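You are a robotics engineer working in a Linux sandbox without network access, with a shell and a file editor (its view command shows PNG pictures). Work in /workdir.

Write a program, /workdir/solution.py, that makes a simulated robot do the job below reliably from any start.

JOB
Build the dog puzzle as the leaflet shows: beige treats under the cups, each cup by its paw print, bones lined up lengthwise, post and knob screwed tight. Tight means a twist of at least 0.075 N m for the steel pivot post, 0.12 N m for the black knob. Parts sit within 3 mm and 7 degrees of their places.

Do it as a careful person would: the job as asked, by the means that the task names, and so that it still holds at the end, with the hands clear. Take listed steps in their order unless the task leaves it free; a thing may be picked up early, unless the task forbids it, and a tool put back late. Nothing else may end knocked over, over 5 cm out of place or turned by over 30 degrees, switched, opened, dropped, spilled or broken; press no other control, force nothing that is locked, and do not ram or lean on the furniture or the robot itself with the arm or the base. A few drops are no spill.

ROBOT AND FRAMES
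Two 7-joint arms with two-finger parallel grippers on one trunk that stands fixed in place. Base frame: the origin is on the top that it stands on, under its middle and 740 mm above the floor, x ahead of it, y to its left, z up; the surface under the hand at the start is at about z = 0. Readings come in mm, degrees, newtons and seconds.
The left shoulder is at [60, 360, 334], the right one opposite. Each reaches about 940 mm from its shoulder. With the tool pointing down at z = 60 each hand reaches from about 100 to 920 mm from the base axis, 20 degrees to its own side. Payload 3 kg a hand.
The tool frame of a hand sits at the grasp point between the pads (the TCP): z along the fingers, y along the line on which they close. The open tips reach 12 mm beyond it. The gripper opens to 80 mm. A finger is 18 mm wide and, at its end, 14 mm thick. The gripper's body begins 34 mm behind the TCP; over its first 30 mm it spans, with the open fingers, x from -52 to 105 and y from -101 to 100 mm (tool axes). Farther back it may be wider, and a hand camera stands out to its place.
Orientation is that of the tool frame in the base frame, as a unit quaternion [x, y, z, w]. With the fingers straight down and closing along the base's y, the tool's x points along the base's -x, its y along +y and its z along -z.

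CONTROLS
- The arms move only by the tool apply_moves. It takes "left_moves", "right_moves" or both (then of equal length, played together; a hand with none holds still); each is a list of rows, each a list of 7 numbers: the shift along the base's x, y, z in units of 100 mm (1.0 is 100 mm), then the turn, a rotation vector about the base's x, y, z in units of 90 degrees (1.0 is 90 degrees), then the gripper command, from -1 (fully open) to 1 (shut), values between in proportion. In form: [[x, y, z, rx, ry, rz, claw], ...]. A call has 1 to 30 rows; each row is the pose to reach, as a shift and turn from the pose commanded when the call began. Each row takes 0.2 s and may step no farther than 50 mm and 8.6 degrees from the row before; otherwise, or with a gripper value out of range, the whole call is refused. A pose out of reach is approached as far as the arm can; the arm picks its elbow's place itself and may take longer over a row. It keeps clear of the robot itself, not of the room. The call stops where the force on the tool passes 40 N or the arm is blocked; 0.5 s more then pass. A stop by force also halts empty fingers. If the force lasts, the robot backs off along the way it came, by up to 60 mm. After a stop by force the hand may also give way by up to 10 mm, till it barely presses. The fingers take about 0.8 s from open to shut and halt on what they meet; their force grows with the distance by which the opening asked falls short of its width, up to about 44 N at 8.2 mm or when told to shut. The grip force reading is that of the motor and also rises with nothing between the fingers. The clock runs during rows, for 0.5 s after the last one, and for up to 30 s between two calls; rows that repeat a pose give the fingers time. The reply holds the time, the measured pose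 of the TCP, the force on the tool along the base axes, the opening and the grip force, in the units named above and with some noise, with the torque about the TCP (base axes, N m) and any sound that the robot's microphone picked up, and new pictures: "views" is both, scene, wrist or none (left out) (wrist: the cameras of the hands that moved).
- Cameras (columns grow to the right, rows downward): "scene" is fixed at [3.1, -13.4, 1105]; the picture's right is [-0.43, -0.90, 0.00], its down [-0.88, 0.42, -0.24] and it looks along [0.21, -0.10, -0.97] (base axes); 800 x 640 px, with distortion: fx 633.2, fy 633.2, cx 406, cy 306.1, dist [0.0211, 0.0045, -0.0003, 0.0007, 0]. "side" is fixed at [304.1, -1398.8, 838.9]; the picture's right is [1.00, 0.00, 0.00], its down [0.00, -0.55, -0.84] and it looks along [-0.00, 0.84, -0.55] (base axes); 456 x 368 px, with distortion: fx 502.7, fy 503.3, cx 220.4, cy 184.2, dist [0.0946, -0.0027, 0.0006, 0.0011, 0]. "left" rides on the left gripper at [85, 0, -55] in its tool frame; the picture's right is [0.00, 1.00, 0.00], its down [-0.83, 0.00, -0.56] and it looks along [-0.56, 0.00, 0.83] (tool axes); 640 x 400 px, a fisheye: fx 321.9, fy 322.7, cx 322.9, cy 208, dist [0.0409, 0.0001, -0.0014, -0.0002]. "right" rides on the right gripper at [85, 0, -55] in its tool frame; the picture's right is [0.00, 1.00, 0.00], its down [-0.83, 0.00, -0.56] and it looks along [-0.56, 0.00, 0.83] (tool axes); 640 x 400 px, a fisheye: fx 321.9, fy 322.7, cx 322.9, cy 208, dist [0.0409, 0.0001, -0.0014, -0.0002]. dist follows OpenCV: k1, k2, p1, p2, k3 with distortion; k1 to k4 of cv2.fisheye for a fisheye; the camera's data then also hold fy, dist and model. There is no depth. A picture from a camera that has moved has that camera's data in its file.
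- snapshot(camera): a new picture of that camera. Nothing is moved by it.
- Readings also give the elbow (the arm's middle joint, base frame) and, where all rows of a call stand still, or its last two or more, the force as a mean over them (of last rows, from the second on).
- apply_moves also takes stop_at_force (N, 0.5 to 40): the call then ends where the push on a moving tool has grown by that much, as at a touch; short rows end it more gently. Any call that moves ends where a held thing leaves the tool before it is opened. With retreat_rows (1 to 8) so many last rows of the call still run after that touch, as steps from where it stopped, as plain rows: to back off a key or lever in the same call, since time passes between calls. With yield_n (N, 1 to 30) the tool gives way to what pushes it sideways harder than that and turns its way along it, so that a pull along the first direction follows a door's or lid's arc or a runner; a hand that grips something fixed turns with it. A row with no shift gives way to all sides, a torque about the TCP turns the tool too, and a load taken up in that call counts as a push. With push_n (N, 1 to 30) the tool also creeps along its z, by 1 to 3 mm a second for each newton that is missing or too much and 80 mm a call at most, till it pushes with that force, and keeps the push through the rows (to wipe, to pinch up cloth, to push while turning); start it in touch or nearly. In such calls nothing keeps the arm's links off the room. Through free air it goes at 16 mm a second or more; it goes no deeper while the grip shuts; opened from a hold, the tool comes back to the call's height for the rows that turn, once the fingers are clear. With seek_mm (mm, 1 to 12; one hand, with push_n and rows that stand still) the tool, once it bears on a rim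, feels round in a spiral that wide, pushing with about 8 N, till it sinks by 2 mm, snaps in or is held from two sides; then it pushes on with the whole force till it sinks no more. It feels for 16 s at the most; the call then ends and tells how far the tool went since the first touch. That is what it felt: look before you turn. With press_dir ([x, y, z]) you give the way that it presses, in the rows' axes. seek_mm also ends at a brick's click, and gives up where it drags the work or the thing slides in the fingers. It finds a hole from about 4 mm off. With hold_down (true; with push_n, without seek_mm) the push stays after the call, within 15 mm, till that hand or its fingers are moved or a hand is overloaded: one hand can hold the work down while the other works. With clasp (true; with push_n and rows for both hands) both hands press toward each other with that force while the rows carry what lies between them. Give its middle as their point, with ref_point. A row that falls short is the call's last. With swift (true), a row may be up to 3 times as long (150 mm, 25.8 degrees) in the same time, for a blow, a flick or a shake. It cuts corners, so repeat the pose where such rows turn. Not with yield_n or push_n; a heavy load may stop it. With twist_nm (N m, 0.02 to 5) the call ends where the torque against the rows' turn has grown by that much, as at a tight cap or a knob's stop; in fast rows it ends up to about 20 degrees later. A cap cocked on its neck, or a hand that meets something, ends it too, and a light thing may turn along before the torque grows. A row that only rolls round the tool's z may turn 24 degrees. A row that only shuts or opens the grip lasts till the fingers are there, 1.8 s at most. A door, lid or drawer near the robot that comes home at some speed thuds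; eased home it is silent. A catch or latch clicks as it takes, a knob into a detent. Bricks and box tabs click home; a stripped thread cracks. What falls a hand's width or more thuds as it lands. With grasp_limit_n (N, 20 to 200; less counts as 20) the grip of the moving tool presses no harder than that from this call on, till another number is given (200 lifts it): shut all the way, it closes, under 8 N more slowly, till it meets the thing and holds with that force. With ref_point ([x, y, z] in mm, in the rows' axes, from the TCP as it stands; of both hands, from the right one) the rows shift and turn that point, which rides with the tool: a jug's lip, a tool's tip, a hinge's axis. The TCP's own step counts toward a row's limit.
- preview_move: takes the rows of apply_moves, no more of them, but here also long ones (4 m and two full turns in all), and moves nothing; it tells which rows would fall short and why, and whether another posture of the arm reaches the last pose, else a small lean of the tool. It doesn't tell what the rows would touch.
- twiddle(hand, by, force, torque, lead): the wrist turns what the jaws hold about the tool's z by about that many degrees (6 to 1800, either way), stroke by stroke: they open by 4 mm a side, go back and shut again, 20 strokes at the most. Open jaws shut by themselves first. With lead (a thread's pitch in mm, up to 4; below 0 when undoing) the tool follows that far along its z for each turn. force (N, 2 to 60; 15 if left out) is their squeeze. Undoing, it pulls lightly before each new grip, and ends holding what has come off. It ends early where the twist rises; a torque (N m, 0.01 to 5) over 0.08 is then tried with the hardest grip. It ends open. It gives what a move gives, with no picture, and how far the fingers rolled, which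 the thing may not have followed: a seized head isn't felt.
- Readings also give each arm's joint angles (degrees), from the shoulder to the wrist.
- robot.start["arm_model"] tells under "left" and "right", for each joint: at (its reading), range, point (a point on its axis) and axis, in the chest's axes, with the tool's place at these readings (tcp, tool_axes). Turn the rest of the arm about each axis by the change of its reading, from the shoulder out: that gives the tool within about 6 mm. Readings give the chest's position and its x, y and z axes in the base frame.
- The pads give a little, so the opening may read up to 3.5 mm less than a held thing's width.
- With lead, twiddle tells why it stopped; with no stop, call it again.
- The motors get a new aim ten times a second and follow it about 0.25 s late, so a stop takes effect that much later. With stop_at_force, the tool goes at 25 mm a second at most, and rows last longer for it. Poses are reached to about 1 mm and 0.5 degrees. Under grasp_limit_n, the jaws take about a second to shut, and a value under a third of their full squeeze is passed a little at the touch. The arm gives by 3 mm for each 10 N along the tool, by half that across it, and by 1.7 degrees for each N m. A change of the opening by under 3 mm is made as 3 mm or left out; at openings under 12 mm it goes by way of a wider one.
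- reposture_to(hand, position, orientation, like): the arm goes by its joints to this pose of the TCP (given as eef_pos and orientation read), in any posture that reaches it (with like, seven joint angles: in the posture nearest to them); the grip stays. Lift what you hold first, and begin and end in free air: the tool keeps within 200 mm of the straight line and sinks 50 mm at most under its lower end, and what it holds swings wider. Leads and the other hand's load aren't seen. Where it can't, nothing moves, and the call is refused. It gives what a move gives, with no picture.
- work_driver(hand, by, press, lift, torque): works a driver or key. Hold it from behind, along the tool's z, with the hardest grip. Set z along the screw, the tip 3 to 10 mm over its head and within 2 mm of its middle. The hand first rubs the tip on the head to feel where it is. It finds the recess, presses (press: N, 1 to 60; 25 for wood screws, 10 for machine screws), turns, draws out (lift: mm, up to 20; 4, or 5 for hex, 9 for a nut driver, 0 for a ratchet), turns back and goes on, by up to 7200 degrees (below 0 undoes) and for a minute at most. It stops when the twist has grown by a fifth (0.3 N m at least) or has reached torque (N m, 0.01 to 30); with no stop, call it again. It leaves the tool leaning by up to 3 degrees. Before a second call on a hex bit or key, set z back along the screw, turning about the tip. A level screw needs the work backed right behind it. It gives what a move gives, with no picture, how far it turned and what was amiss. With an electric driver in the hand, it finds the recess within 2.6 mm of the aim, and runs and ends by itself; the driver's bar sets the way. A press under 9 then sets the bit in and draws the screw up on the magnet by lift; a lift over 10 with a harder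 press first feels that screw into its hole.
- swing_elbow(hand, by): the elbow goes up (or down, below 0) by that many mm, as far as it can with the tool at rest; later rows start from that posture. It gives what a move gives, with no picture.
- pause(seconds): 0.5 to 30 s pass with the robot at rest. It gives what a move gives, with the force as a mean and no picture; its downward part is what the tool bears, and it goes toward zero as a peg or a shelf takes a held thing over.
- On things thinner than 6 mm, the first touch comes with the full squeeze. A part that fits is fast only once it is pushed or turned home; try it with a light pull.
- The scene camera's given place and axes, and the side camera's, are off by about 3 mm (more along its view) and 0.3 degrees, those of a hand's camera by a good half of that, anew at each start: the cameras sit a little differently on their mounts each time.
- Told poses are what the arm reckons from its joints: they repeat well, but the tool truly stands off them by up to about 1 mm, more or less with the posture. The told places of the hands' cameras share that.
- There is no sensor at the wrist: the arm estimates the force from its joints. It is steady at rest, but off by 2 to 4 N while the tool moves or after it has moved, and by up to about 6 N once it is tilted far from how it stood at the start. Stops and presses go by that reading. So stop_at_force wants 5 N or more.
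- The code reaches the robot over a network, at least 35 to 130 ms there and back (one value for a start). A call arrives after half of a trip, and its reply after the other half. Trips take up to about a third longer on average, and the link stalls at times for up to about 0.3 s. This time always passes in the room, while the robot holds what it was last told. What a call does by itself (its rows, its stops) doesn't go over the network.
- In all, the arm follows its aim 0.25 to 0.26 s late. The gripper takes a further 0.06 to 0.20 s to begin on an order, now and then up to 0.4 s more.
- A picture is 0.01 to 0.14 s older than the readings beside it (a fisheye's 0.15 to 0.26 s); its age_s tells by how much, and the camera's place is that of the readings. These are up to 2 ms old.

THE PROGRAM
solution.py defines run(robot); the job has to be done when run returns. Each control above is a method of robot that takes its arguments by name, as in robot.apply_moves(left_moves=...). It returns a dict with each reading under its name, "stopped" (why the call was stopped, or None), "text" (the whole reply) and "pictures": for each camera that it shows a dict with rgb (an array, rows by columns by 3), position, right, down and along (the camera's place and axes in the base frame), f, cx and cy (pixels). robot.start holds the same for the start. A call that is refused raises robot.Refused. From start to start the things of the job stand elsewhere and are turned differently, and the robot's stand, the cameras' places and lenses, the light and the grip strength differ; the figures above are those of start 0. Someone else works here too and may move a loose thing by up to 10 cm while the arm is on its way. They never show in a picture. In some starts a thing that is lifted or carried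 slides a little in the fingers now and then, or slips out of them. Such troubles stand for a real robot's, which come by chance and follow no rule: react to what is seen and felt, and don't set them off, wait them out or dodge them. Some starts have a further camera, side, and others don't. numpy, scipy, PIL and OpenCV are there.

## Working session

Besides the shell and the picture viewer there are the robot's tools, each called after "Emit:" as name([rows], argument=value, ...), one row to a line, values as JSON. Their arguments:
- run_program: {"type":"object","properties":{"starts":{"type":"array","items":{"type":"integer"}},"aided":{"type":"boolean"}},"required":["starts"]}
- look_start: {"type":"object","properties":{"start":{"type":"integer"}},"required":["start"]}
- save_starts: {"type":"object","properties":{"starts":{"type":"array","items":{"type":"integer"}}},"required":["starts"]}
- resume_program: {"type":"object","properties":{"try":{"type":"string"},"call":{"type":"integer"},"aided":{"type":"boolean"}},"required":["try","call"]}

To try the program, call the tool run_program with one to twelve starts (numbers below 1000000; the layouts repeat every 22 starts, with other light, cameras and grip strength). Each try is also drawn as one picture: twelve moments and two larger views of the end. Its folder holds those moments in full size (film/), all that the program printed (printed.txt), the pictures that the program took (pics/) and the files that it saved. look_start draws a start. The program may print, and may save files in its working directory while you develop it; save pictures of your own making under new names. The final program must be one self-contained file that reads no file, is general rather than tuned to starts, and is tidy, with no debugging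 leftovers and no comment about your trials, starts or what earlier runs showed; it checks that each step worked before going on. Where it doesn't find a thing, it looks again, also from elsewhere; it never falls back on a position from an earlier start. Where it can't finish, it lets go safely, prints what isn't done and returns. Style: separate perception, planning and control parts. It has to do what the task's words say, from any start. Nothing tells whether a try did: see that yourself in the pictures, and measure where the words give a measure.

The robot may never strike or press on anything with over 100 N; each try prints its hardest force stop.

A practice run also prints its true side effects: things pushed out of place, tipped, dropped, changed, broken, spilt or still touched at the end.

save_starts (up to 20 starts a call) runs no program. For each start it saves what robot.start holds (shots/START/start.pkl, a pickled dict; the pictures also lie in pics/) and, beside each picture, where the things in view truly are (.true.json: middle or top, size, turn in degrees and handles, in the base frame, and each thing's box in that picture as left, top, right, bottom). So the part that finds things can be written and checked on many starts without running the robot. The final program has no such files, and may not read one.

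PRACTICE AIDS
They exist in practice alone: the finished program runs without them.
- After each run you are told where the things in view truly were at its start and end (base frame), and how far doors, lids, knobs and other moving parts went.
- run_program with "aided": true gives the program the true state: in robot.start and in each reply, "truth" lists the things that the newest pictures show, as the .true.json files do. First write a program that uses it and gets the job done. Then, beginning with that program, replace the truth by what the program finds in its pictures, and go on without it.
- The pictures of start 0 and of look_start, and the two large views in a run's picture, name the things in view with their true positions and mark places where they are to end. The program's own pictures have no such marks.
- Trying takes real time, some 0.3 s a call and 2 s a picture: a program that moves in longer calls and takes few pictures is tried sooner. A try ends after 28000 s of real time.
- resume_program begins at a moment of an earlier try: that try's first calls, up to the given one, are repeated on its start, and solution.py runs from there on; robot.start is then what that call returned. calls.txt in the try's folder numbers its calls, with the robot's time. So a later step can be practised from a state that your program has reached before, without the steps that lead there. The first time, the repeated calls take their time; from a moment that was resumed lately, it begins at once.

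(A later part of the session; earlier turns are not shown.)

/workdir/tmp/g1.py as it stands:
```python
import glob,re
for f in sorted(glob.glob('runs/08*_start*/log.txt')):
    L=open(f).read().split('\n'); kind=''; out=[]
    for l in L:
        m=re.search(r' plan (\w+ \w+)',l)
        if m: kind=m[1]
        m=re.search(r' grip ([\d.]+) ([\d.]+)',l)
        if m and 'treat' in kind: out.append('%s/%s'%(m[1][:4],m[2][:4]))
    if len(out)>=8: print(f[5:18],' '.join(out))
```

Emit:
run_program(starts=[400,401,402,403,404,405,406,407,408,409], aided=true)

```text
start 400: the program ran to its end; ended at 1073 s after 410 calls; force stops 0; side effects: none; picture: runs/081_start400/film.png
truly, at the start (base frame, mm): puzzle board middle [257.0, 181.0, 15.0], turned 89.0 degrees; beige dog treat middle [188.0, 377.0, 8.0], turned 138.0 degrees; red hiding cup middle [318.0, 570.0, 26.0], turned -77.0 degrees; beige dog treat middle [149.0, 477.0, 8.0], turned -141.0 degrees; blue hiding cup middle [132.0, 587.0, 26.0], turned 16.0 degrees; beige dog treat middle [241.0, 419.0, 8.0], turned -47.0 degrees; yellow hiding cup middle [425.0, 359.0, 26.0], turned -111.0 degrees; beige dog treat middle [283.0, 481.0, 8.0], turned -108.0 degrees; green hiding cup middle [532.0, 568.0, 26.0], turned 165.0 degrees; orange treat bone middle [210.0, -105.0, 11.0], turned 80.0 degrees; brown dog treat middle [357.0, 391.0, 8.0], turned -80.0 degrees; brown dog treat middle [356.0, 439.0, 8.0], turned 144.0 degrees; teal treat bone middle [305.0, -137.0, 11.0], turned -98.0 degrees; brown dog treat middle [516.0, 343.0, 8.0], turned 75.0 degrees; brown dog treat middle [452.0, 542.0, 8.0], turned -93.0 degrees; white cover bone middle [434.0, -200.0, 8.0], turned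 -31.0 degrees
truly, at the end (base frame, mm): puzzle board middle [257.0, 181.0, 15.0], turned 89.0 degrees; beige dog treat middle [217.0, 304.0, 22.0], turned 64.0 degrees; red hiding cup middle [298.0, 58.0, 49.0], turned 73.0 degrees; beige dog treat middle [300.0, 302.0, 22.0], turned -133.0 degrees; blue hiding cup middle [213.0, 59.0, 49.0], turned -90.0 degrees; beige dog treat middle [212.0, 59.0, 22.0], turned 27.0 degrees; yellow hiding cup middle [301.0, 303.0, 49.0], turned -67.0 degrees; beige dog treat middle [298.0, 58.0, 22.0], turned -124.0 degrees; green hiding cup middle [216.0, 304.0, 49.0], turned -166.0 degrees; orange treat bone middle [256.0, 181.0, 56.0], turned 89.0 degrees; brown dog treat middle [255.0, 130.0, 57.0], turned -51.0 degrees; brown dog treat middle [258.0, 233.0, 56.0], turned -22.0 degrees; teal treat bone middle [256.0, 180.0, 77.0], turned -91.0 degrees; brown dog treat middle [256.0, 129.0, 78.0], turned 135.0 degrees; brown dog treat middle [257.0, 231.0, 77.0], turned -168.0 degrees; white cover bone middle [258.0, 180.0, 95.0], turned 90.0 degrees
the red cup isn't between the fingers

start 401: the program ran to its end; ended at 919 s after 363 calls; force stops 0; side effects: none; picture: runs/081_start401/film.png
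truly, at the start (base frame, mm): puzzle board middle [260.0, -185.0, 15.0], turned -84.0 degrees; beige dog treat middle [117.0, -32.0, 8.0], turned -7.0 degrees; red hiding cup middle [320.0, 203.0, 26.0], turned -80.0 degrees; beige dog treat middle [256.0, 107.0, 8.0], turned -122.0 degrees; blue hiding cup middle [124.0, 177.0, 26.0], turned -170.0 degrees; beige dog treat middle [247.0, 36.0, 8.0], turned -60.0 degrees; yellow hiding cup middle [436.0, -138.0, 26.0], turned 71.0 degrees; beige dog treat middle [320.0, 67.0, 8.0], turned -111.0 degrees; green hiding cup middle [478.0, 161.0, 26.0], turned -162.0 degrees; orange treat bone middle [208.0, -457.0, 11.0], turned -39.0 degrees; brown dog treat middle [355.0, 15.0, 8.0], turned -90.0 degrees; brown dog treat middle [310.0, 122.0, 8.0], turned -110.0 degrees; teal treat bone middle [335.0, -447.0, 11.0], turned -95.0 degrees; brown dog treat middle [527.0, -35.0, 8.0], turned 14.0 degrees; brown dog treat middle [481.0, 68.0, 8.0], turned -64.0 degrees; white cover bone middle [405.0, -633.0, 8.0], turned -33.0 degrees
truly, at the end (base frame, mm): puzzle board middle [260.0, -185.0, 15.0], turned -84.0 degrees; beige dog treat middle [205.0, -68.0, 22.0], turned -1.0 degrees; red hiding cup middle [205.0, -68.0, 49.0], turned -74.0 degrees; beige dog treat middle [315.0, -301.0, 22.0], turned -86.0 degrees; blue hiding cup middle [287.0, -58.0, 49.0], turned -149.0 degrees; beige dog treat middle [287.0, -58.0, 22.0], turned -83.0 degrees; yellow hiding cup middle [232.0, -310.0, 49.0], turned -1.0 degrees; beige dog treat middle [232.0, -310.0, 22.0], turned 165.0 degrees; green hiding cup middle [316.0, -301.0, 49.0], turned -155.0 degrees; orange treat bone middle [260.0, -185.0, 56.0], turned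 96.0 degrees; brown dog treat middle [254.0, -134.0, 56.0], turned -144.0 degrees; brown dog treat middle [254.0, -133.0, 77.0], turned -163.0 degrees; teal treat bone middle [260.0, -184.0, 77.0], turned 97.0 degrees; brown dog treat middle [265.0, -234.0, 57.0], turned 81.0 degrees; brown dog treat middle [265.0, -234.0, 78.0], turned -118.0 degrees; white cover bone middle [260.0, -185.0, 95.0], turned 96.0 degrees

start 402: the program ran to its end; ended at 929 s after 366 calls; force stops 0; side effects: none; picture: runs/081_start402/film.png
truly, at the start (base frame, mm): puzzle board middle [285.0, -228.0, 15.0], turned -80.0 degrees; beige dog treat middle [180.0, 18.0, 8.0], turned -89.0 degrees; red hiding cup middle [328.0, 164.0, 26.0], turned -161.0 degrees; beige dog treat middle [372.0, -23.0, 8.0], turned 85.0 degrees; blue hiding cup middle [184.0, 182.0, 26.0], turned -113.0 degrees; beige dog treat middle [383.0, 45.0, 8.0], turned -89.0 degrees; yellow hiding cup middle [442.0, -249.0, 26.0], turned -15.0 degrees; beige dog treat middle [256.0, 15.0, 8.0], turned -114.0 degrees; green hiding cup middle [413.0, 233.0, 26.0], turned 114.0 degrees; orange treat bone middle [111.0, -509.0, 11.0], turned -126.0 degrees; brown dog treat middle [436.0, -24.0, 8.0], turned -36.0 degrees; brown dog treat middle [342.0, 100.0, 8.0], turned -99.0 degrees; teal treat bone middle [286.0, -523.0, 11.0], turned -99.0 degrees; brown dog treat middle [487.0, -176.0, 8.0], turned 107.0 degrees; brown dog treat middle [477.0, 27.0, 8.0], turned 28.0 degrees; white cover bone middle [452.0, -482.0, 8.0], turned 24.0 degrees
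truly, at the end (base frame, mm): puzzle board middle [285.0, -228.0, 15.0], turned -80.0 degrees; beige dog treat middle [263.0, -356.0, 22.0], turned -64.0 degrees; red hiding cup middle [222.0, -115.0, 49.0], turned 178.0 degrees; beige dog treat middle [306.0, -100.0, 22.0], turned 65.0 degrees; blue hiding cup middle [305.0, -101.0, 49.0], turned -103.0 degrees; beige dog treat middle [347.0, -342.0, 22.0], turned -49.0 degrees; yellow hiding cup middle [265.0, -356.0, 49.0], turned -50.0 degrees; beige dog treat middle [224.0, -116.0, 22.0], turned -104.0 degrees; green hiding cup middle [347.0, -342.0, 49.0], turned 157.0 degrees; orange treat bone middle [284.0, -227.0, 56.0], turned 100.0 degrees; brown dog treat middle [293.0, -277.0, 56.0], turned 34.0 degrees; brown dog treat middle [277.0, -177.0, 78.0], turned -89.0 degrees; teal treat bone middle [285.0, -227.0, 77.0], turned 100.0 degrees; brown dog treat middle [276.0, -178.0, 57.0], turned 56.0 degrees; brown dog treat middle [294.0, -277.0, 77.0], turned 8.0 degrees; white cover bone middle [285.0, -228.0, 95.0], turned 100.0 degrees

start 403: the program ran to its end; ended at 905 s after 361 calls; force stops 0; side effects: none; picture: runs/081_start403/film.png
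truly, at the start (base frame, mm): puzzle board middle [286.0, -121.0, 15.0], turned -83.0 degrees; beige dog treat middle [206.0, 158.0, 8.0], turned 178.0 degrees; red hiding cup middle [319.0, 327.0, 26.0], turned -21.0 degrees; beige dog treat middle [250.0, 236.0, 8.0], turned -174.0 degrees; blue hiding cup middle [147.0, 216.0, 26.0], turned 173.0 degrees; beige dog treat middle [291.0, 84.0, 8.0], turned -115.0 degrees; yellow hiding cup middle [440.0, -26.0, 26.0], turned -77.0 degrees; beige dog treat middle [431.0, 74.0, 8.0], turned -73.0 degrees; green hiding cup middle [528.0, 231.0, 26.0], turned -138.0 degrees; orange treat bone middle [181.0, -475.0, 11.0], turned 162.0 degrees; brown dog treat middle [241.0, 111.0, 8.0], turned -89.0 degrees; brown dog treat middle [344.0, 96.0, 8.0], turned -101.0 degrees; teal treat bone middle [340.0, -443.0, 11.0], turned -100.0 degrees; brown dog treat middle [496.0, 132.0, 8.0], turned 174.0 degrees; brown dog treat middle [300.0, 205.0, 8.0], turned -55.0 degrees; white cover bone middle [435.0, -436.0, 8.0], turned 85.0 degrees
truly, at the end (base frame, mm): puzzle board middle [285.0, -120.0, 15.0], turned -83.0 degrees; beige dog treat middle [258.0, -245.0, 22.0], turned -145.0 degrees; red hiding cup middle [229.0, -4.0, 49.0], turned 45.0 degrees; beige dog treat middle [341.0, -235.0, 22.0], turned -152.0 degrees; blue hiding cup middle [313.0, 7.0, 49.0], turned 165.0 degrees; beige dog treat middle [229.0, -3.0, 22.0], turned -108.0 degrees; yellow hiding cup middle [258.0, -247.0, 49.0], turned -116.0 degrees; beige dog treat middle [312.0, 7.0, 22.0], turned -50.0 degrees; green hiding cup middle [341.0, -236.0, 49.0], turned 139.0 degrees; orange treat bone middle [285.0, -119.0, 56.0], turned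 -83.0 degrees; brown dog treat middle [291.0, -169.0, 57.0], turned -157.0 degrees; brown dog treat middle [278.0, -67.0, 56.0], turned 161.0 degrees; teal treat bone middle [285.0, -120.0, 77.0], turned 97.0 degrees; brown dog treat middle [291.0, -169.0, 78.0], turned 106.0 degrees; brown dog treat middle [279.0, -69.0, 77.0], turned -34.0 degrees; white cover bone middle [286.0, -120.0, 95.0], turned 97.0 degrees

start 404: the program ran to its end; ended at 898 s after 348 calls; force stops 0; side effects: none; picture: runs/081_start404/film.png
truly, at the start (base frame, mm): puzzle board middle [261.0, -222.0, 15.0], turned -87.0 degrees; beige dog treat middle [155.0, -20.0, 8.0], turned -15.0 degrees; red hiding cup middle [296.0, 145.0, 26.0], turned -104.0 degrees; beige dog treat middle [69.0, 73.0, 8.0], turned 148.0 degrees; blue hiding cup middle [81.0, 172.0, 26.0], turned -95.0 degrees; beige dog treat middle [283.0, 5.0, 8.0], turned 163.0 degrees; yellow hiding cup middle [427.0, -130.0, 26.0], turned 96.0 degrees; beige dog treat middle [322.0, 75.0, 8.0], turned -73.0 degrees; green hiding cup middle [603.0, 137.0, 26.0], turned -62.0 degrees; orange treat bone middle [191.0, -523.0, 11.0], turned -68.0 degrees; brown dog treat middle [338.0, 13.0, 8.0], turned -105.0 degrees; brown dog treat middle [361.0, 169.0, 8.0], turned 0.0 degrees; teal treat bone middle [315.0, -519.0, 11.0], turned -101.0 degrees; brown dog treat middle [584.0, -35.0, 8.0], turned 115.0 degrees; brown dog treat middle [458.0, 82.0, 8.0], turned -113.0 degrees; white cover bone middle [473.0, -504.0, 8.0], turned -67.0 degrees
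truly, at the end (base frame, mm): puzzle board middle [260.0, -221.0, 15.0], turned -87.0 degrees; beige dog treat middle [211.0, -102.0, 22.0], turned 4.0 degrees; red hiding cup middle [211.0, -100.0, 49.0], turned -55.0 degrees; beige dog treat middle [309.0, -340.0, 22.0], turned 75.0 degrees; blue hiding cup middle [295.0, -96.0, 49.0], turned -76.0 degrees; beige dog treat middle [295.0, -97.0, 22.0], turned 166.0 degrees; yellow hiding cup middle [226.0, -345.0, 49.0], turned 44.0 degrees; beige dog treat middle [225.0, -345.0, 22.0], turned 141.0 degrees; green hiding cup middle [310.0, -340.0, 49.0], turned -74.0 degrees; orange treat bone middle [260.0, -220.0, 56.0], turned 94.0 degrees; brown dog treat middle [257.0, -170.0, 57.0], turned -177.0 degrees; brown dog treat middle [262.0, -271.0, 77.0], turned 26.0 degrees; teal treat bone middle [259.0, -220.0, 77.0], turned 94.0 degrees; brown dog treat middle [264.0, -270.0, 56.0], turned 164.0 degrees; brown dog treat middle [258.0, -169.0, 78.0], turned -110.0 degrees; white cover bone middle [260.0, -221.0, 95.0], turned -87.0 degrees

start 405: the program ran to its end; ended at 1041 s after 412 calls; force stops 0; side effects: none; picture: runs/081_start405/film.png
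truly, at the start (base frame, mm): puzzle board middle [284.0, 186.0, 15.0], turned 96.0 degrees; beige dog treat middle [165.0, 387.0, 8.0], turned -107.0 degrees; red hiding cup middle [351.0, 670.0, 26.0], turned 18.0 degrees; beige dog treat middle [314.0, 522.0, 8.0], turned 87.0 degrees; blue hiding cup middle [211.0, 555.0, 26.0], turned -111.0 degrees; beige dog treat middle [272.0, 395.0, 8.0], turned 32.0 degrees; yellow hiding cup middle [463.0, 346.0, 26.0], turned 100.0 degrees; beige dog treat middle [239.0, 448.0, 8.0], turned -70.0 degrees; green hiding cup middle [595.0, 529.0, 26.0], turned -156.0 degrees; orange treat bone middle [122.0, -106.0, 11.0], turned -98.0 degrees; brown dog treat middle [381.0, 392.0, 8.0], turned -105.0 degrees; brown dog treat middle [438.0, 451.0, 8.0], turned 166.0 degrees; teal treat bone middle [322.0, -114.0, 11.0], turned -111.0 degrees; brown dog treat middle [501.0, 463.0, 8.0], turned -94.0 degrees; brown dog treat middle [324.0, 441.0, 8.0], turned 28.0 degrees; white cover bone middle [431.0, -178.0, 8.0], turned -79.0 degrees
truly, at the end (base frame, mm): puzzle board middle [284.0, 186.0, 15.0], turned 96.0 degrees; beige dog treat middle [230.0, 304.0, 22.0], turned -88.0 degrees; red hiding cup middle [339.0, 69.0, 49.0], turned -51.0 degrees; beige dog treat middle [339.0, 69.0, 22.0], turned -88.0 degrees; blue hiding cup middle [255.0, 60.0, 49.0], turned -116.0 degrees; beige dog treat middle [256.0, 61.0, 22.0], turned 98.0 degrees; yellow hiding cup middle [314.0, 312.0, 49.0], turned 48.0 degrees; beige dog treat middle [314.0, 312.0, 22.0], turned -49.0 degrees; green hiding cup middle [230.0, 303.0, 49.0], turned -120.0 degrees; orange treat bone middle [284.0, 185.0, 56.0], turned -84.0 degrees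; brown dog treat middle [291.0, 135.0, 56.0], turned -84.0 degrees; brown dog treat middle [290.0, 135.0, 77.0], turned 112.0 degrees; teal treat bone middle [284.0, 185.0, 77.0], turned -84.0 degrees; brown dog treat middle [279.0, 236.0, 78.0], turned -43.0 degrees; brown dog treat middle [280.0, 238.0, 57.0], turned -116.0 degrees; white cover bone middle [285.0, 186.0, 95.0], turned -85.0 degrees
the part slipped out of the fingers

start 406: the program ran to its end; ended at 840 s after 335 calls; force stops 0; side effects: none; picture: runs/081_start406/film.png
truly, at the start (base frame, mm): puzzle board middle [305.0, -10.0, 15.0], turned -90.0 degrees; beige dog treat middle [201.0, 206.0, 8.0], turned -42.0 degrees; red hiding cup middle [332.0, 444.0, 26.0], turned -37.0 degrees; beige dog treat middle [215.0, 321.0, 8.0], turned 99.0 degrees; blue hiding cup middle [88.0, 210.0, 26.0], turned 8.0 degrees; beige dog treat middle [325.0, 244.0, 8.0], turned -16.0 degrees; yellow hiding cup middle [587.0, 142.0, 26.0], turned -73.0 degrees; beige dog treat middle [302.0, 361.0, 8.0], turned -121.0 degrees; green hiding cup middle [402.0, 318.0, 26.0], turned -161.0 degrees; orange treat bone middle [192.0, -226.0, 11.0], turned -175.0 degrees; brown dog treat middle [403.0, 208.0, 8.0], turned 80.0 degrees; brown dog treat middle [330.0, 292.0, 8.0], turned 160.0 degrees; teal treat bone middle [282.0, -347.0, 11.0], turned 166.0 degrees; brown dog treat middle [501.0, 189.0, 8.0], turned 121.0 degrees; brown dog treat middle [576.0, 217.0, 8.0], turned 162.0 degrees; white cover bone middle [440.0, -313.0, 8.0], turned -106.0 degrees
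truly, at the end (base frame, mm): puzzle board middle [303.0, -9.0, 15.0], turned -90.0 degrees; beige dog treat middle [261.0, -132.0, 22.0], turned -12.0 degrees; red hiding cup middle [262.0, 113.0, 49.0], turned -8.0 degrees; beige dog treat middle [345.0, -132.0, 22.0], turned 84.0 degrees; blue hiding cup middle [346.0, 111.0, 49.0], turned -22.0 degrees; beige dog treat middle [262.0, 114.0, 22.0], turned -17.0 degrees; yellow hiding cup middle [261.0, -132.0, 49.0], turned -74.0 degrees; beige dog treat middle [346.0, 113.0, 22.0], turned -92.0 degrees; green hiding cup middle [344.0, -132.0, 49.0], turned -176.0 degrees; orange treat bone middle [303.0, -9.0, 56.0], turned -90.0 degrees; brown dog treat middle [304.0, 42.0, 56.0], turned 92.0 degrees; brown dog treat middle [303.0, 42.0, 77.0], turned -169.0 degrees; teal treat bone middle [303.0, -9.0, 77.0], turned 90.0 degrees; brown dog treat middle [304.0, -59.0, 57.0], turned -164.0 degrees; brown dog treat middle [303.0, -60.0, 78.0], turned -108.0 degrees; white cover bone middle [303.0, -10.0, 94.0], turned -90.0 degrees

start 407: the program ran to its end; ended at 902 s after 374 calls; force stops 0; side effects: none; picture: runs/081_start407/film.png
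truly, at the start (base frame, mm): puzzle board middle [298.0, -208.0, 15.0], turned -91.0 degrees; beige dog treat middle [131.0, -45.0, 8.0], turned 70.0 degrees; red hiding cup middle [331.0, 187.0, 26.0], turned 28.0 degrees; beige dog treat middle [43.0, 71.0, 8.0], turned 13.0 degrees; blue hiding cup middle [222.0, 123.0, 26.0], turned 39.0 degrees; beige dog treat middle [169.0, 9.0, 8.0], turned -104.0 degrees; yellow hiding cup middle [438.0, -132.0, 26.0], turned -46.0 degrees; beige dog treat middle [222.0, 7.0, 8.0], turned -148.0 degrees; green hiding cup middle [519.0, 124.0, 26.0], turned -27.0 degrees; orange treat bone middle [189.0, -471.0, 11.0], turned 33.0 degrees; brown dog treat middle [432.0, -61.0, 8.0], turned -31.0 degrees; brown dog treat middle [475.0, 38.0, 8.0], turned 127.0 degrees; teal treat bone middle [314.0, -533.0, 11.0], turned -95.0 degrees; brown dog treat middle [327.0, 52.0, 8.0], turned -77.0 degrees; brown dog treat middle [366.0, 108.0, 8.0], turned -92.0 degrees; white cover bone middle [441.0, -531.0, 8.0], turned -77.0 degrees
truly, at the end (base frame, mm): puzzle board middle [298.0, -208.0, 15.0], turned -91.0 degrees; beige dog treat middle [254.0, -330.0, 22.0], turned 25.0 degrees; red hiding cup middle [257.0, -85.0, 49.0], turned 58.0 degrees; beige dog treat middle [339.0, -331.0, 22.0], turned -3.0 degrees; blue hiding cup middle [342.0, -86.0, 49.0], turned 24.0 degrees; beige dog treat middle [341.0, -87.0, 22.0], turned -105.0 degrees; yellow hiding cup middle [255.0, -329.0, 49.0], turned -106.0 degrees; beige dog treat middle [257.0, -86.0, 22.0], turned -163.0 degrees; green hiding cup middle [338.0, -331.0, 49.0], turned -118.0 degrees; orange treat bone middle [298.0, -208.0, 56.0], turned -91.0 degrees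; brown dog treat middle [299.0, -158.0, 57.0], turned -76.0 degrees; brown dog treat middle [298.0, -159.0, 78.0], turned 82.0 degrees; teal treat bone middle [297.0, -208.0, 77.0], turned 89.0 degrees; brown dog treat middle [298.0, -259.0, 56.0], turned -33.0 degrees; brown dog treat middle [297.0, -259.0, 77.0], turned -153.0 degrees; white cover bone middle [298.0, -209.0, 95.0], turned -91.0 degrees

start 408: the program ran to its end; ended at 955 s after 379 calls; force stops 0; side effects: none; picture: runs/081_start408/film.png
truly, at the start (base frame, mm): puzzle board middle [305.0, 190.0, 15.0], turned -90.0 degrees; beige dog treat middle [177.0, 327.0, 8.0], turned -55.0 degrees; red hiding cup middle [348.0, 604.0, 26.0], turned 112.0 degrees; beige dog treat middle [195.0, 508.0, 8.0], turned -141.0 degrees; blue hiding cup middle [231.0, 593.0, 26.0], turned 146.0 degrees; beige dog treat middle [282.0, 460.0, 8.0], turned -82.0 degrees; yellow hiding cup middle [472.0, 282.0, 26.0], turned -12.0 degrees; beige dog treat middle [224.0, 425.0, 8.0], turned -110.0 degrees; green hiding cup middle [473.0, 597.0, 26.0], turned -95.0 degrees; orange treat bone middle [157.0, -70.0, 11.0], turned -21.0 degrees; brown dog treat middle [416.0, 398.0, 8.0], turned 157.0 degrees; brown dog treat middle [344.0, 521.0, 8.0], turned 135.0 degrees; teal treat bone middle [288.0, -92.0, 11.0], turned -90.0 degrees; brown dog treat middle [581.0, 287.0, 8.0], turned 101.0 degrees; brown dog treat middle [473.0, 397.0, 8.0], turned -77.0 degrees; white cover bone middle [455.0, -164.0, 8.0], turned 81.0 degrees
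truly, at the end (base frame, mm): puzzle board middle [304.0, 189.0, 15.0], turned -90.0 degrees; beige dog treat middle [346.0, 67.0, 22.0], turned -69.0 degrees; red hiding cup middle [262.0, 311.0, 49.0], turned 126.0 degrees; blue hiding cup middle [346.0, 311.0, 49.0], turned 101.0 degrees; beige dog treat middle [263.0, 311.0, 22.0], turned 54.0 degrees; yellow hiding cup middle [262.0, 67.0, 49.0], turned -88.0 degrees; beige dog treat middle [262.0, 66.0, 22.0], turned -49.0 degrees; green hiding cup middle [346.0, 67.0, 49.0], turned -110.0 degrees; orange treat bone middle [304.0, 189.0, 56.0], turned -90.0 degrees; brown dog treat middle [304.0, 239.0, 56.0], turned -173.0 degrees; brown dog treat middle [305.0, 137.0, 78.0], turned 45.0 degrees; teal treat bone middle [305.0, 189.0, 77.0], turned -90.0 degrees; brown dog treat middle [306.0, 240.0, 77.0], turned 56.0 degrees; brown dog treat middle [304.0, 138.0, 57.0], turned -168.0 degrees; white cover bone middle [305.0, 189.0, 95.0], turned 90.0 degrees; grey spacer middle [304.0, 189.0, 38.0], turned 171.0 degrees

start 409: the program ran to its end; ended at 855 s after 353 calls; force stops 0; side effects: none; picture: runs/081_start409/film.png
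truly, at the start (base frame, mm): puzzle board middle [322.0, -186.0, 15.0], turned -93.0 degrees; beige dog treat middle [141.0, -50.0, 8.0], turned 20.0 degrees; red hiding cup middle [286.0, 228.0, 26.0], turned 21.0 degrees; beige dog treat middle [135.0, 15.0, 8.0], turned 130.0 degrees; blue hiding cup middle [166.0, 183.0, 26.0], turned 71.0 degrees; beige dog treat middle [299.0, 31.0, 8.0], turned -111.0 degrees; yellow hiding cup middle [566.0, -92.0, 26.0], turned 136.0 degrees; beige dog treat middle [228.0, 27.0, 8.0], turned -43.0 degrees; green hiding cup middle [444.0, 173.0, 26.0], turned 94.0 degrees; orange treat bone middle [199.0, -496.0, 11.0], turned -44.0 degrees; brown dog treat middle [402.0, 43.0, 8.0], turned -117.0 degrees; brown dog treat middle [356.0, 117.0, 8.0], turned -29.0 degrees; teal treat bone middle [326.0, -488.0, 11.0], turned -96.0 degrees; brown dog treat middle [564.0, 12.0, 8.0], turned 146.0 degrees; brown dog treat middle [469.0, 86.0, 8.0], turned -1.0 degrees; white cover bone middle [428.0, -506.0, 8.0], turned 101.0 degrees
truly, at the end (base frame, mm): puzzle board middle [323.0, -186.0, 15.0], turned -93.0 degrees; red hiding cup middle [288.0, -62.0, 49.0], turned 47.0 degrees; blue hiding cup middle [372.0, -67.0, 49.0], turned 53.0 degrees; beige dog treat middle [287.0, -61.0, 22.0], turned -129.0 degrees; yellow hiding cup middle [273.0, -306.0, 49.0], turned 88.0 degrees; beige dog treat middle [371.0, -66.0, 22.0], turned -77.0 degrees; green hiding cup middle [358.0, -311.0, 49.0], turned -14.0 degrees; orange treat bone middle [323.0, -186.0, 56.0], turned 87.0 degrees; brown dog treat middle [325.0, -134.0, 56.0], turned -121.0 degrees; brown dog treat middle [325.0, -135.0, 77.0], turned -92.0 degrees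; teal treat bone middle [322.0, -186.0, 77.0], turned 87.0 degrees; brown dog treat middle [320.0, -236.0, 57.0], turned 98.0 degrees; brown dog treat middle [320.0, -237.0, 78.0], turned -64.0 degrees; white cover bone middle [323.0, -186.0, 95.0], turned 87.0 degrees; grey spacer middle [323.0, -186.0, 38.0], turned 86.0 degrees; brass collar middle [322.0, -186.0, 110.0], turned 135.0 degrees
```

```bash
cd /workdir; python3 tmp/g1.py; python3 dev/off.py 081; python3 dev/off.py 051
```

```text
080_start1003 23.1/6.80 23.1/8.00 23.1/7.20 23.3/6.70 23.1/6.90 23.3/7.00 23.1/8.00 23.1/6.20
080_start1037 22.9/9.90 22.8/10.3 22.9/9.40 22.9/10.3 22.8/11.2 22.7/11.2 22.8/9.90 22.7/11.5
080_start1059 23.1/7.00 23.4/6.80 23.4/6.90 23.1/7.60 23.1/9.00 23.1/6.80 22.8/9.10 23.1/7.50
081_start400/ 22.9/10.7 22.9/10.9 22.9/11.5 22.9/10.3 22.9/9.90 22.9/12.0 22.9/10.5 22.9/11.1
081_start401/ 23.2/8.20 23.2/8.10 23.2/9.30 23.2/7.50 23.2/8.80 23.2/8.50 23.2/8.30 23.2/8.90
081_start402/ 23.2/9.90 23.2/9.10 23.2/8.60 23.0/9.10 23.2/8.50 23.0/8.80 23.2/9.70 23.0/9.60
081_start403/ 23.6/5.20 23.4/5.80 23.4/6.50 23.4/7.10 23.6/5.40 23.4/6.40 23.6/6.00 23.6/6.00
081_start404/ 23.2/7.40 23.0/7.90 23.2/8.00 23.2/7.30 23.2/8.20 23.0/8.60 23.0/8.30 23.2/8.50
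081_start405/ 23.0/8.80 23.4/7.80 23.4/8.30 23.4/7.60 23.4/8.90 23.4/8.20 23.4/7.60 23.4/7.60
081_start406/ 23.1/9.40 22.9/9.70 23.1/6.70 23.4/6.60 22.9/9.70 22.9/9.80 22.9/9.90 23.1/7.70
081_start407/ 23.1/6.90 23.4/6.40 23.4/5.70 23.4/5.40 23.4/6.60 23.4/6.50 23.4/6.60 23.1/7.30
081_start408/ 22.8/9.80 22.8/8.60 22.8/9.60 23.1/8.80 23.1/9.30 22.8/8.20 22.8/9.90 23.1/9.40
081_start409/ 23.0/9.20 23.0/8.90 23.0/8.60 23.0/8.30 23.0/8.60 23.0/9.10 23.0/9.00 23.0/8.70
beige 40 seat [0.13 0.09] [0.68 0.86] tool [-0.18  0.1 ] [0.76 0.79] from tcp [-0.3   0.02] [0.67 0.4 ] dist [1.04 1.69 1.86 2.22]
   pitch -60 -12 12 tool [0.01 0.37] [0.78 0.55]
   pitch -12 -3 1 tool [-0.75  0.17] [0. 0.]
   pitch -3 3 18 tool [-0.24 -0.1 ] [0.82 0.87]
   pitch 3 60 9 tool [-0.27  0.13] [0.59 0.81]
cup 40 seat [0.16 0.21] [0.67 0.94] tool [-0.18 -0.15] [0.92 0.71] from tcp [-0.03  0.1 ] [0.78 0.39] dist [1.06 1.79 2.09 2.65]
   pitch -60 -12 7 tool [-0.02 -0.12] [0.62 0.27]
   pitch -12 -3 6 tool [0.46 0.  ] [0.84 0.72]
   pitch -3 3 15 tool [-0.56 -0.12] [1.05 0.76]
   pitch 3 60 12 tool [-0.13 -0.27] [0.68 0.78]
brown 40 seat [-0.12  0.03] [0.81 0.79] tool [-0.12 -0.06] [0.86 0.73] from tcp [-0.08  0.18] [0.76 0.62] dist [0.98 1.8  2.18 2.64]
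   pitch -60 -12 10 tool [ 0.4  -0.22] [0.9  0.57]
   pitch -12 -3 4 tool [0.15 0.74] [0.51 0.88]
   pitch -3 3 24 tool [-0.46 -0.1 ] [0.73 0.7 ]
   pitch 3 60 2 tool [ 0.85 -0.5 ] [0.07 0.11]
('081_start401', 7, 'cup', 'left') [  0.62  -0.68   2.56  -2.55   0.73  -0.7    0.4  149.  ]
('081_start405', 12, 'brown', 'right') [-23.99   2.13   1.56   2.46  -0.96   0.86   0.34 296.  ]
('081_start402', 3, 'beige', 'left') [ 0.05  2.02 -0.91  2.07  0.8   0.4  -0.21 82.  ]
('081_start407', 14, 'brown', 'left') [  0.21  -2.01   0.86   2.17   0.23   0.94   0.78 291.  ]
('081_start409', 11, 'brown', 'right') [ -7.98   2.03   0.78   0.87   1.99   0.63   2.52 219.  ]
('081_start401', 6, 'cup', 'left') [  0.02  -0.51  -2.08  -2.09  -0.48  -0.54  -0.34 134.  ]
('081_start404', 14, 'brown', 'left') [  0.07   1.01  -1.63  -1.41   1.31  -0.96   1.75 275.  ]
('081_start402', 1, 'beige', 'left') [-0.06 -0.75  1.72 -1.12  1.5  -0.58  0.09 52.  ]
('081_start409', 4, 'cup', 'right') [ -8.01   1.05  -1.5    1.83   0.17   0.76   0.85 102.  ]
('081_start409', 5, 'cup', 'right') [  0.3   -0.55   1.7    0.39  -1.75   0.56   0.25 117.  ]
beige 47 seat [0.1 0. ] [0.71 0.81] tool [0.05 0.1 ] [0.88 0.63] from tcp [0.37 0.07] [1.67 0.59] dist [0.91 1.6  1.82 2.22]
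   pitch -60 -12 13 tool [-0.05 -0.01] [0.57 0.63]
   pitch -12 -3 1 tool [0.46 0.22] [0. 0.]
   pitch -3 3 18 tool [0.13 0.29] [1.06 0.67]
   pitch 3 60 15 tool [ 0.   -0.04] [0.86 0.55]
cup 48 seat [0.28 0.09] [0.67 0.75] tool [-0.29  0.1 ] [0.7  0.71] from tcp [-0.08  0.04] [0.62 0.47] dist [0.91 1.58 1.85 2.16]
   pitch -60 -12 7 tool [-0.14 -0.37] [0.38 0.38]
   pitch -12 -3 11 tool [-0.23  0.35] [0.71 0.55]
   pitch -3 3 24 tool [-0.42  0.21] [0.76 0.8 ]
   pitch 3 60 6 tool [-0.02 -0.24] [0.61 0.53]
brown 44 seat [-0.22  0.07] [0.69 0.67] tool [-0.38 -0.1 ] [0.66 0.62] from tcp [0.01 0.  ] [0.75 0.47] dist [0.92 1.49 1.61 1.99]
   pitch -60 -12 11 tool [ 0.05 -0.25] [0.64 0.79]
   pitch -12 -3 1 tool [0. 0.] [0. 0.]
   pitch -3 3 28 tool [-0.6  -0.05] [0.62 0.57]
   pitch 3 60 4 tool [-0.13 -0.14] [0.17 0.4 ]
('051_start336', 3, 'beige', 'left') [ 1.4   2.02 -0.91  2.2   0.23  2.59  0.21 82.  ]
('051_start349', 7, 'cup', 'left') [ -0.22  -1.35   1.68  -2.13  -0.32  -0.43  -0.68 158.  ]
('051_start346', 11, 'brown', 'left') [  0.98  -1.96  -0.35  -1.88  -0.67  -0.61  -0.94 254.  ]
('051_start349', 6, 'cup', 'left') [ -0.21   0.99  -1.57  -1.25   1.37   0.33   0.14 143.  ]
('051_start346', 7, 'cup', 'left') [ -8.01   0.57   1.75  -1.8   -0.38  -0.63  -0.23 162.  ]
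('051_start350', 1, 'beige', 'right') [ 0.04 -0.4   1.78 -0.98  1.54 -0.61 -0.8  48.  ]
('051_start350', 0, 'beige', 'right') [ 0.52  0.67 -1.69 -1.43  1.13 -0.87  0.63 33.  ]
('051_start341', 5, 'cup', 'right') [ -0.55   1.75  -0.15  -1.13  -1.35  -1.05  -0.8  121.  ]
('051_start349', 2, 'beige', 'left') [ 8.19 -1.   -1.39 -1.71 -0.16  0.06 -0.8  70.  ]
('051_start351', 0, 'beige', 'right') [ 8.06 -1.56  0.56  1.63  0.29  2.4   0.56 35.  ]
```

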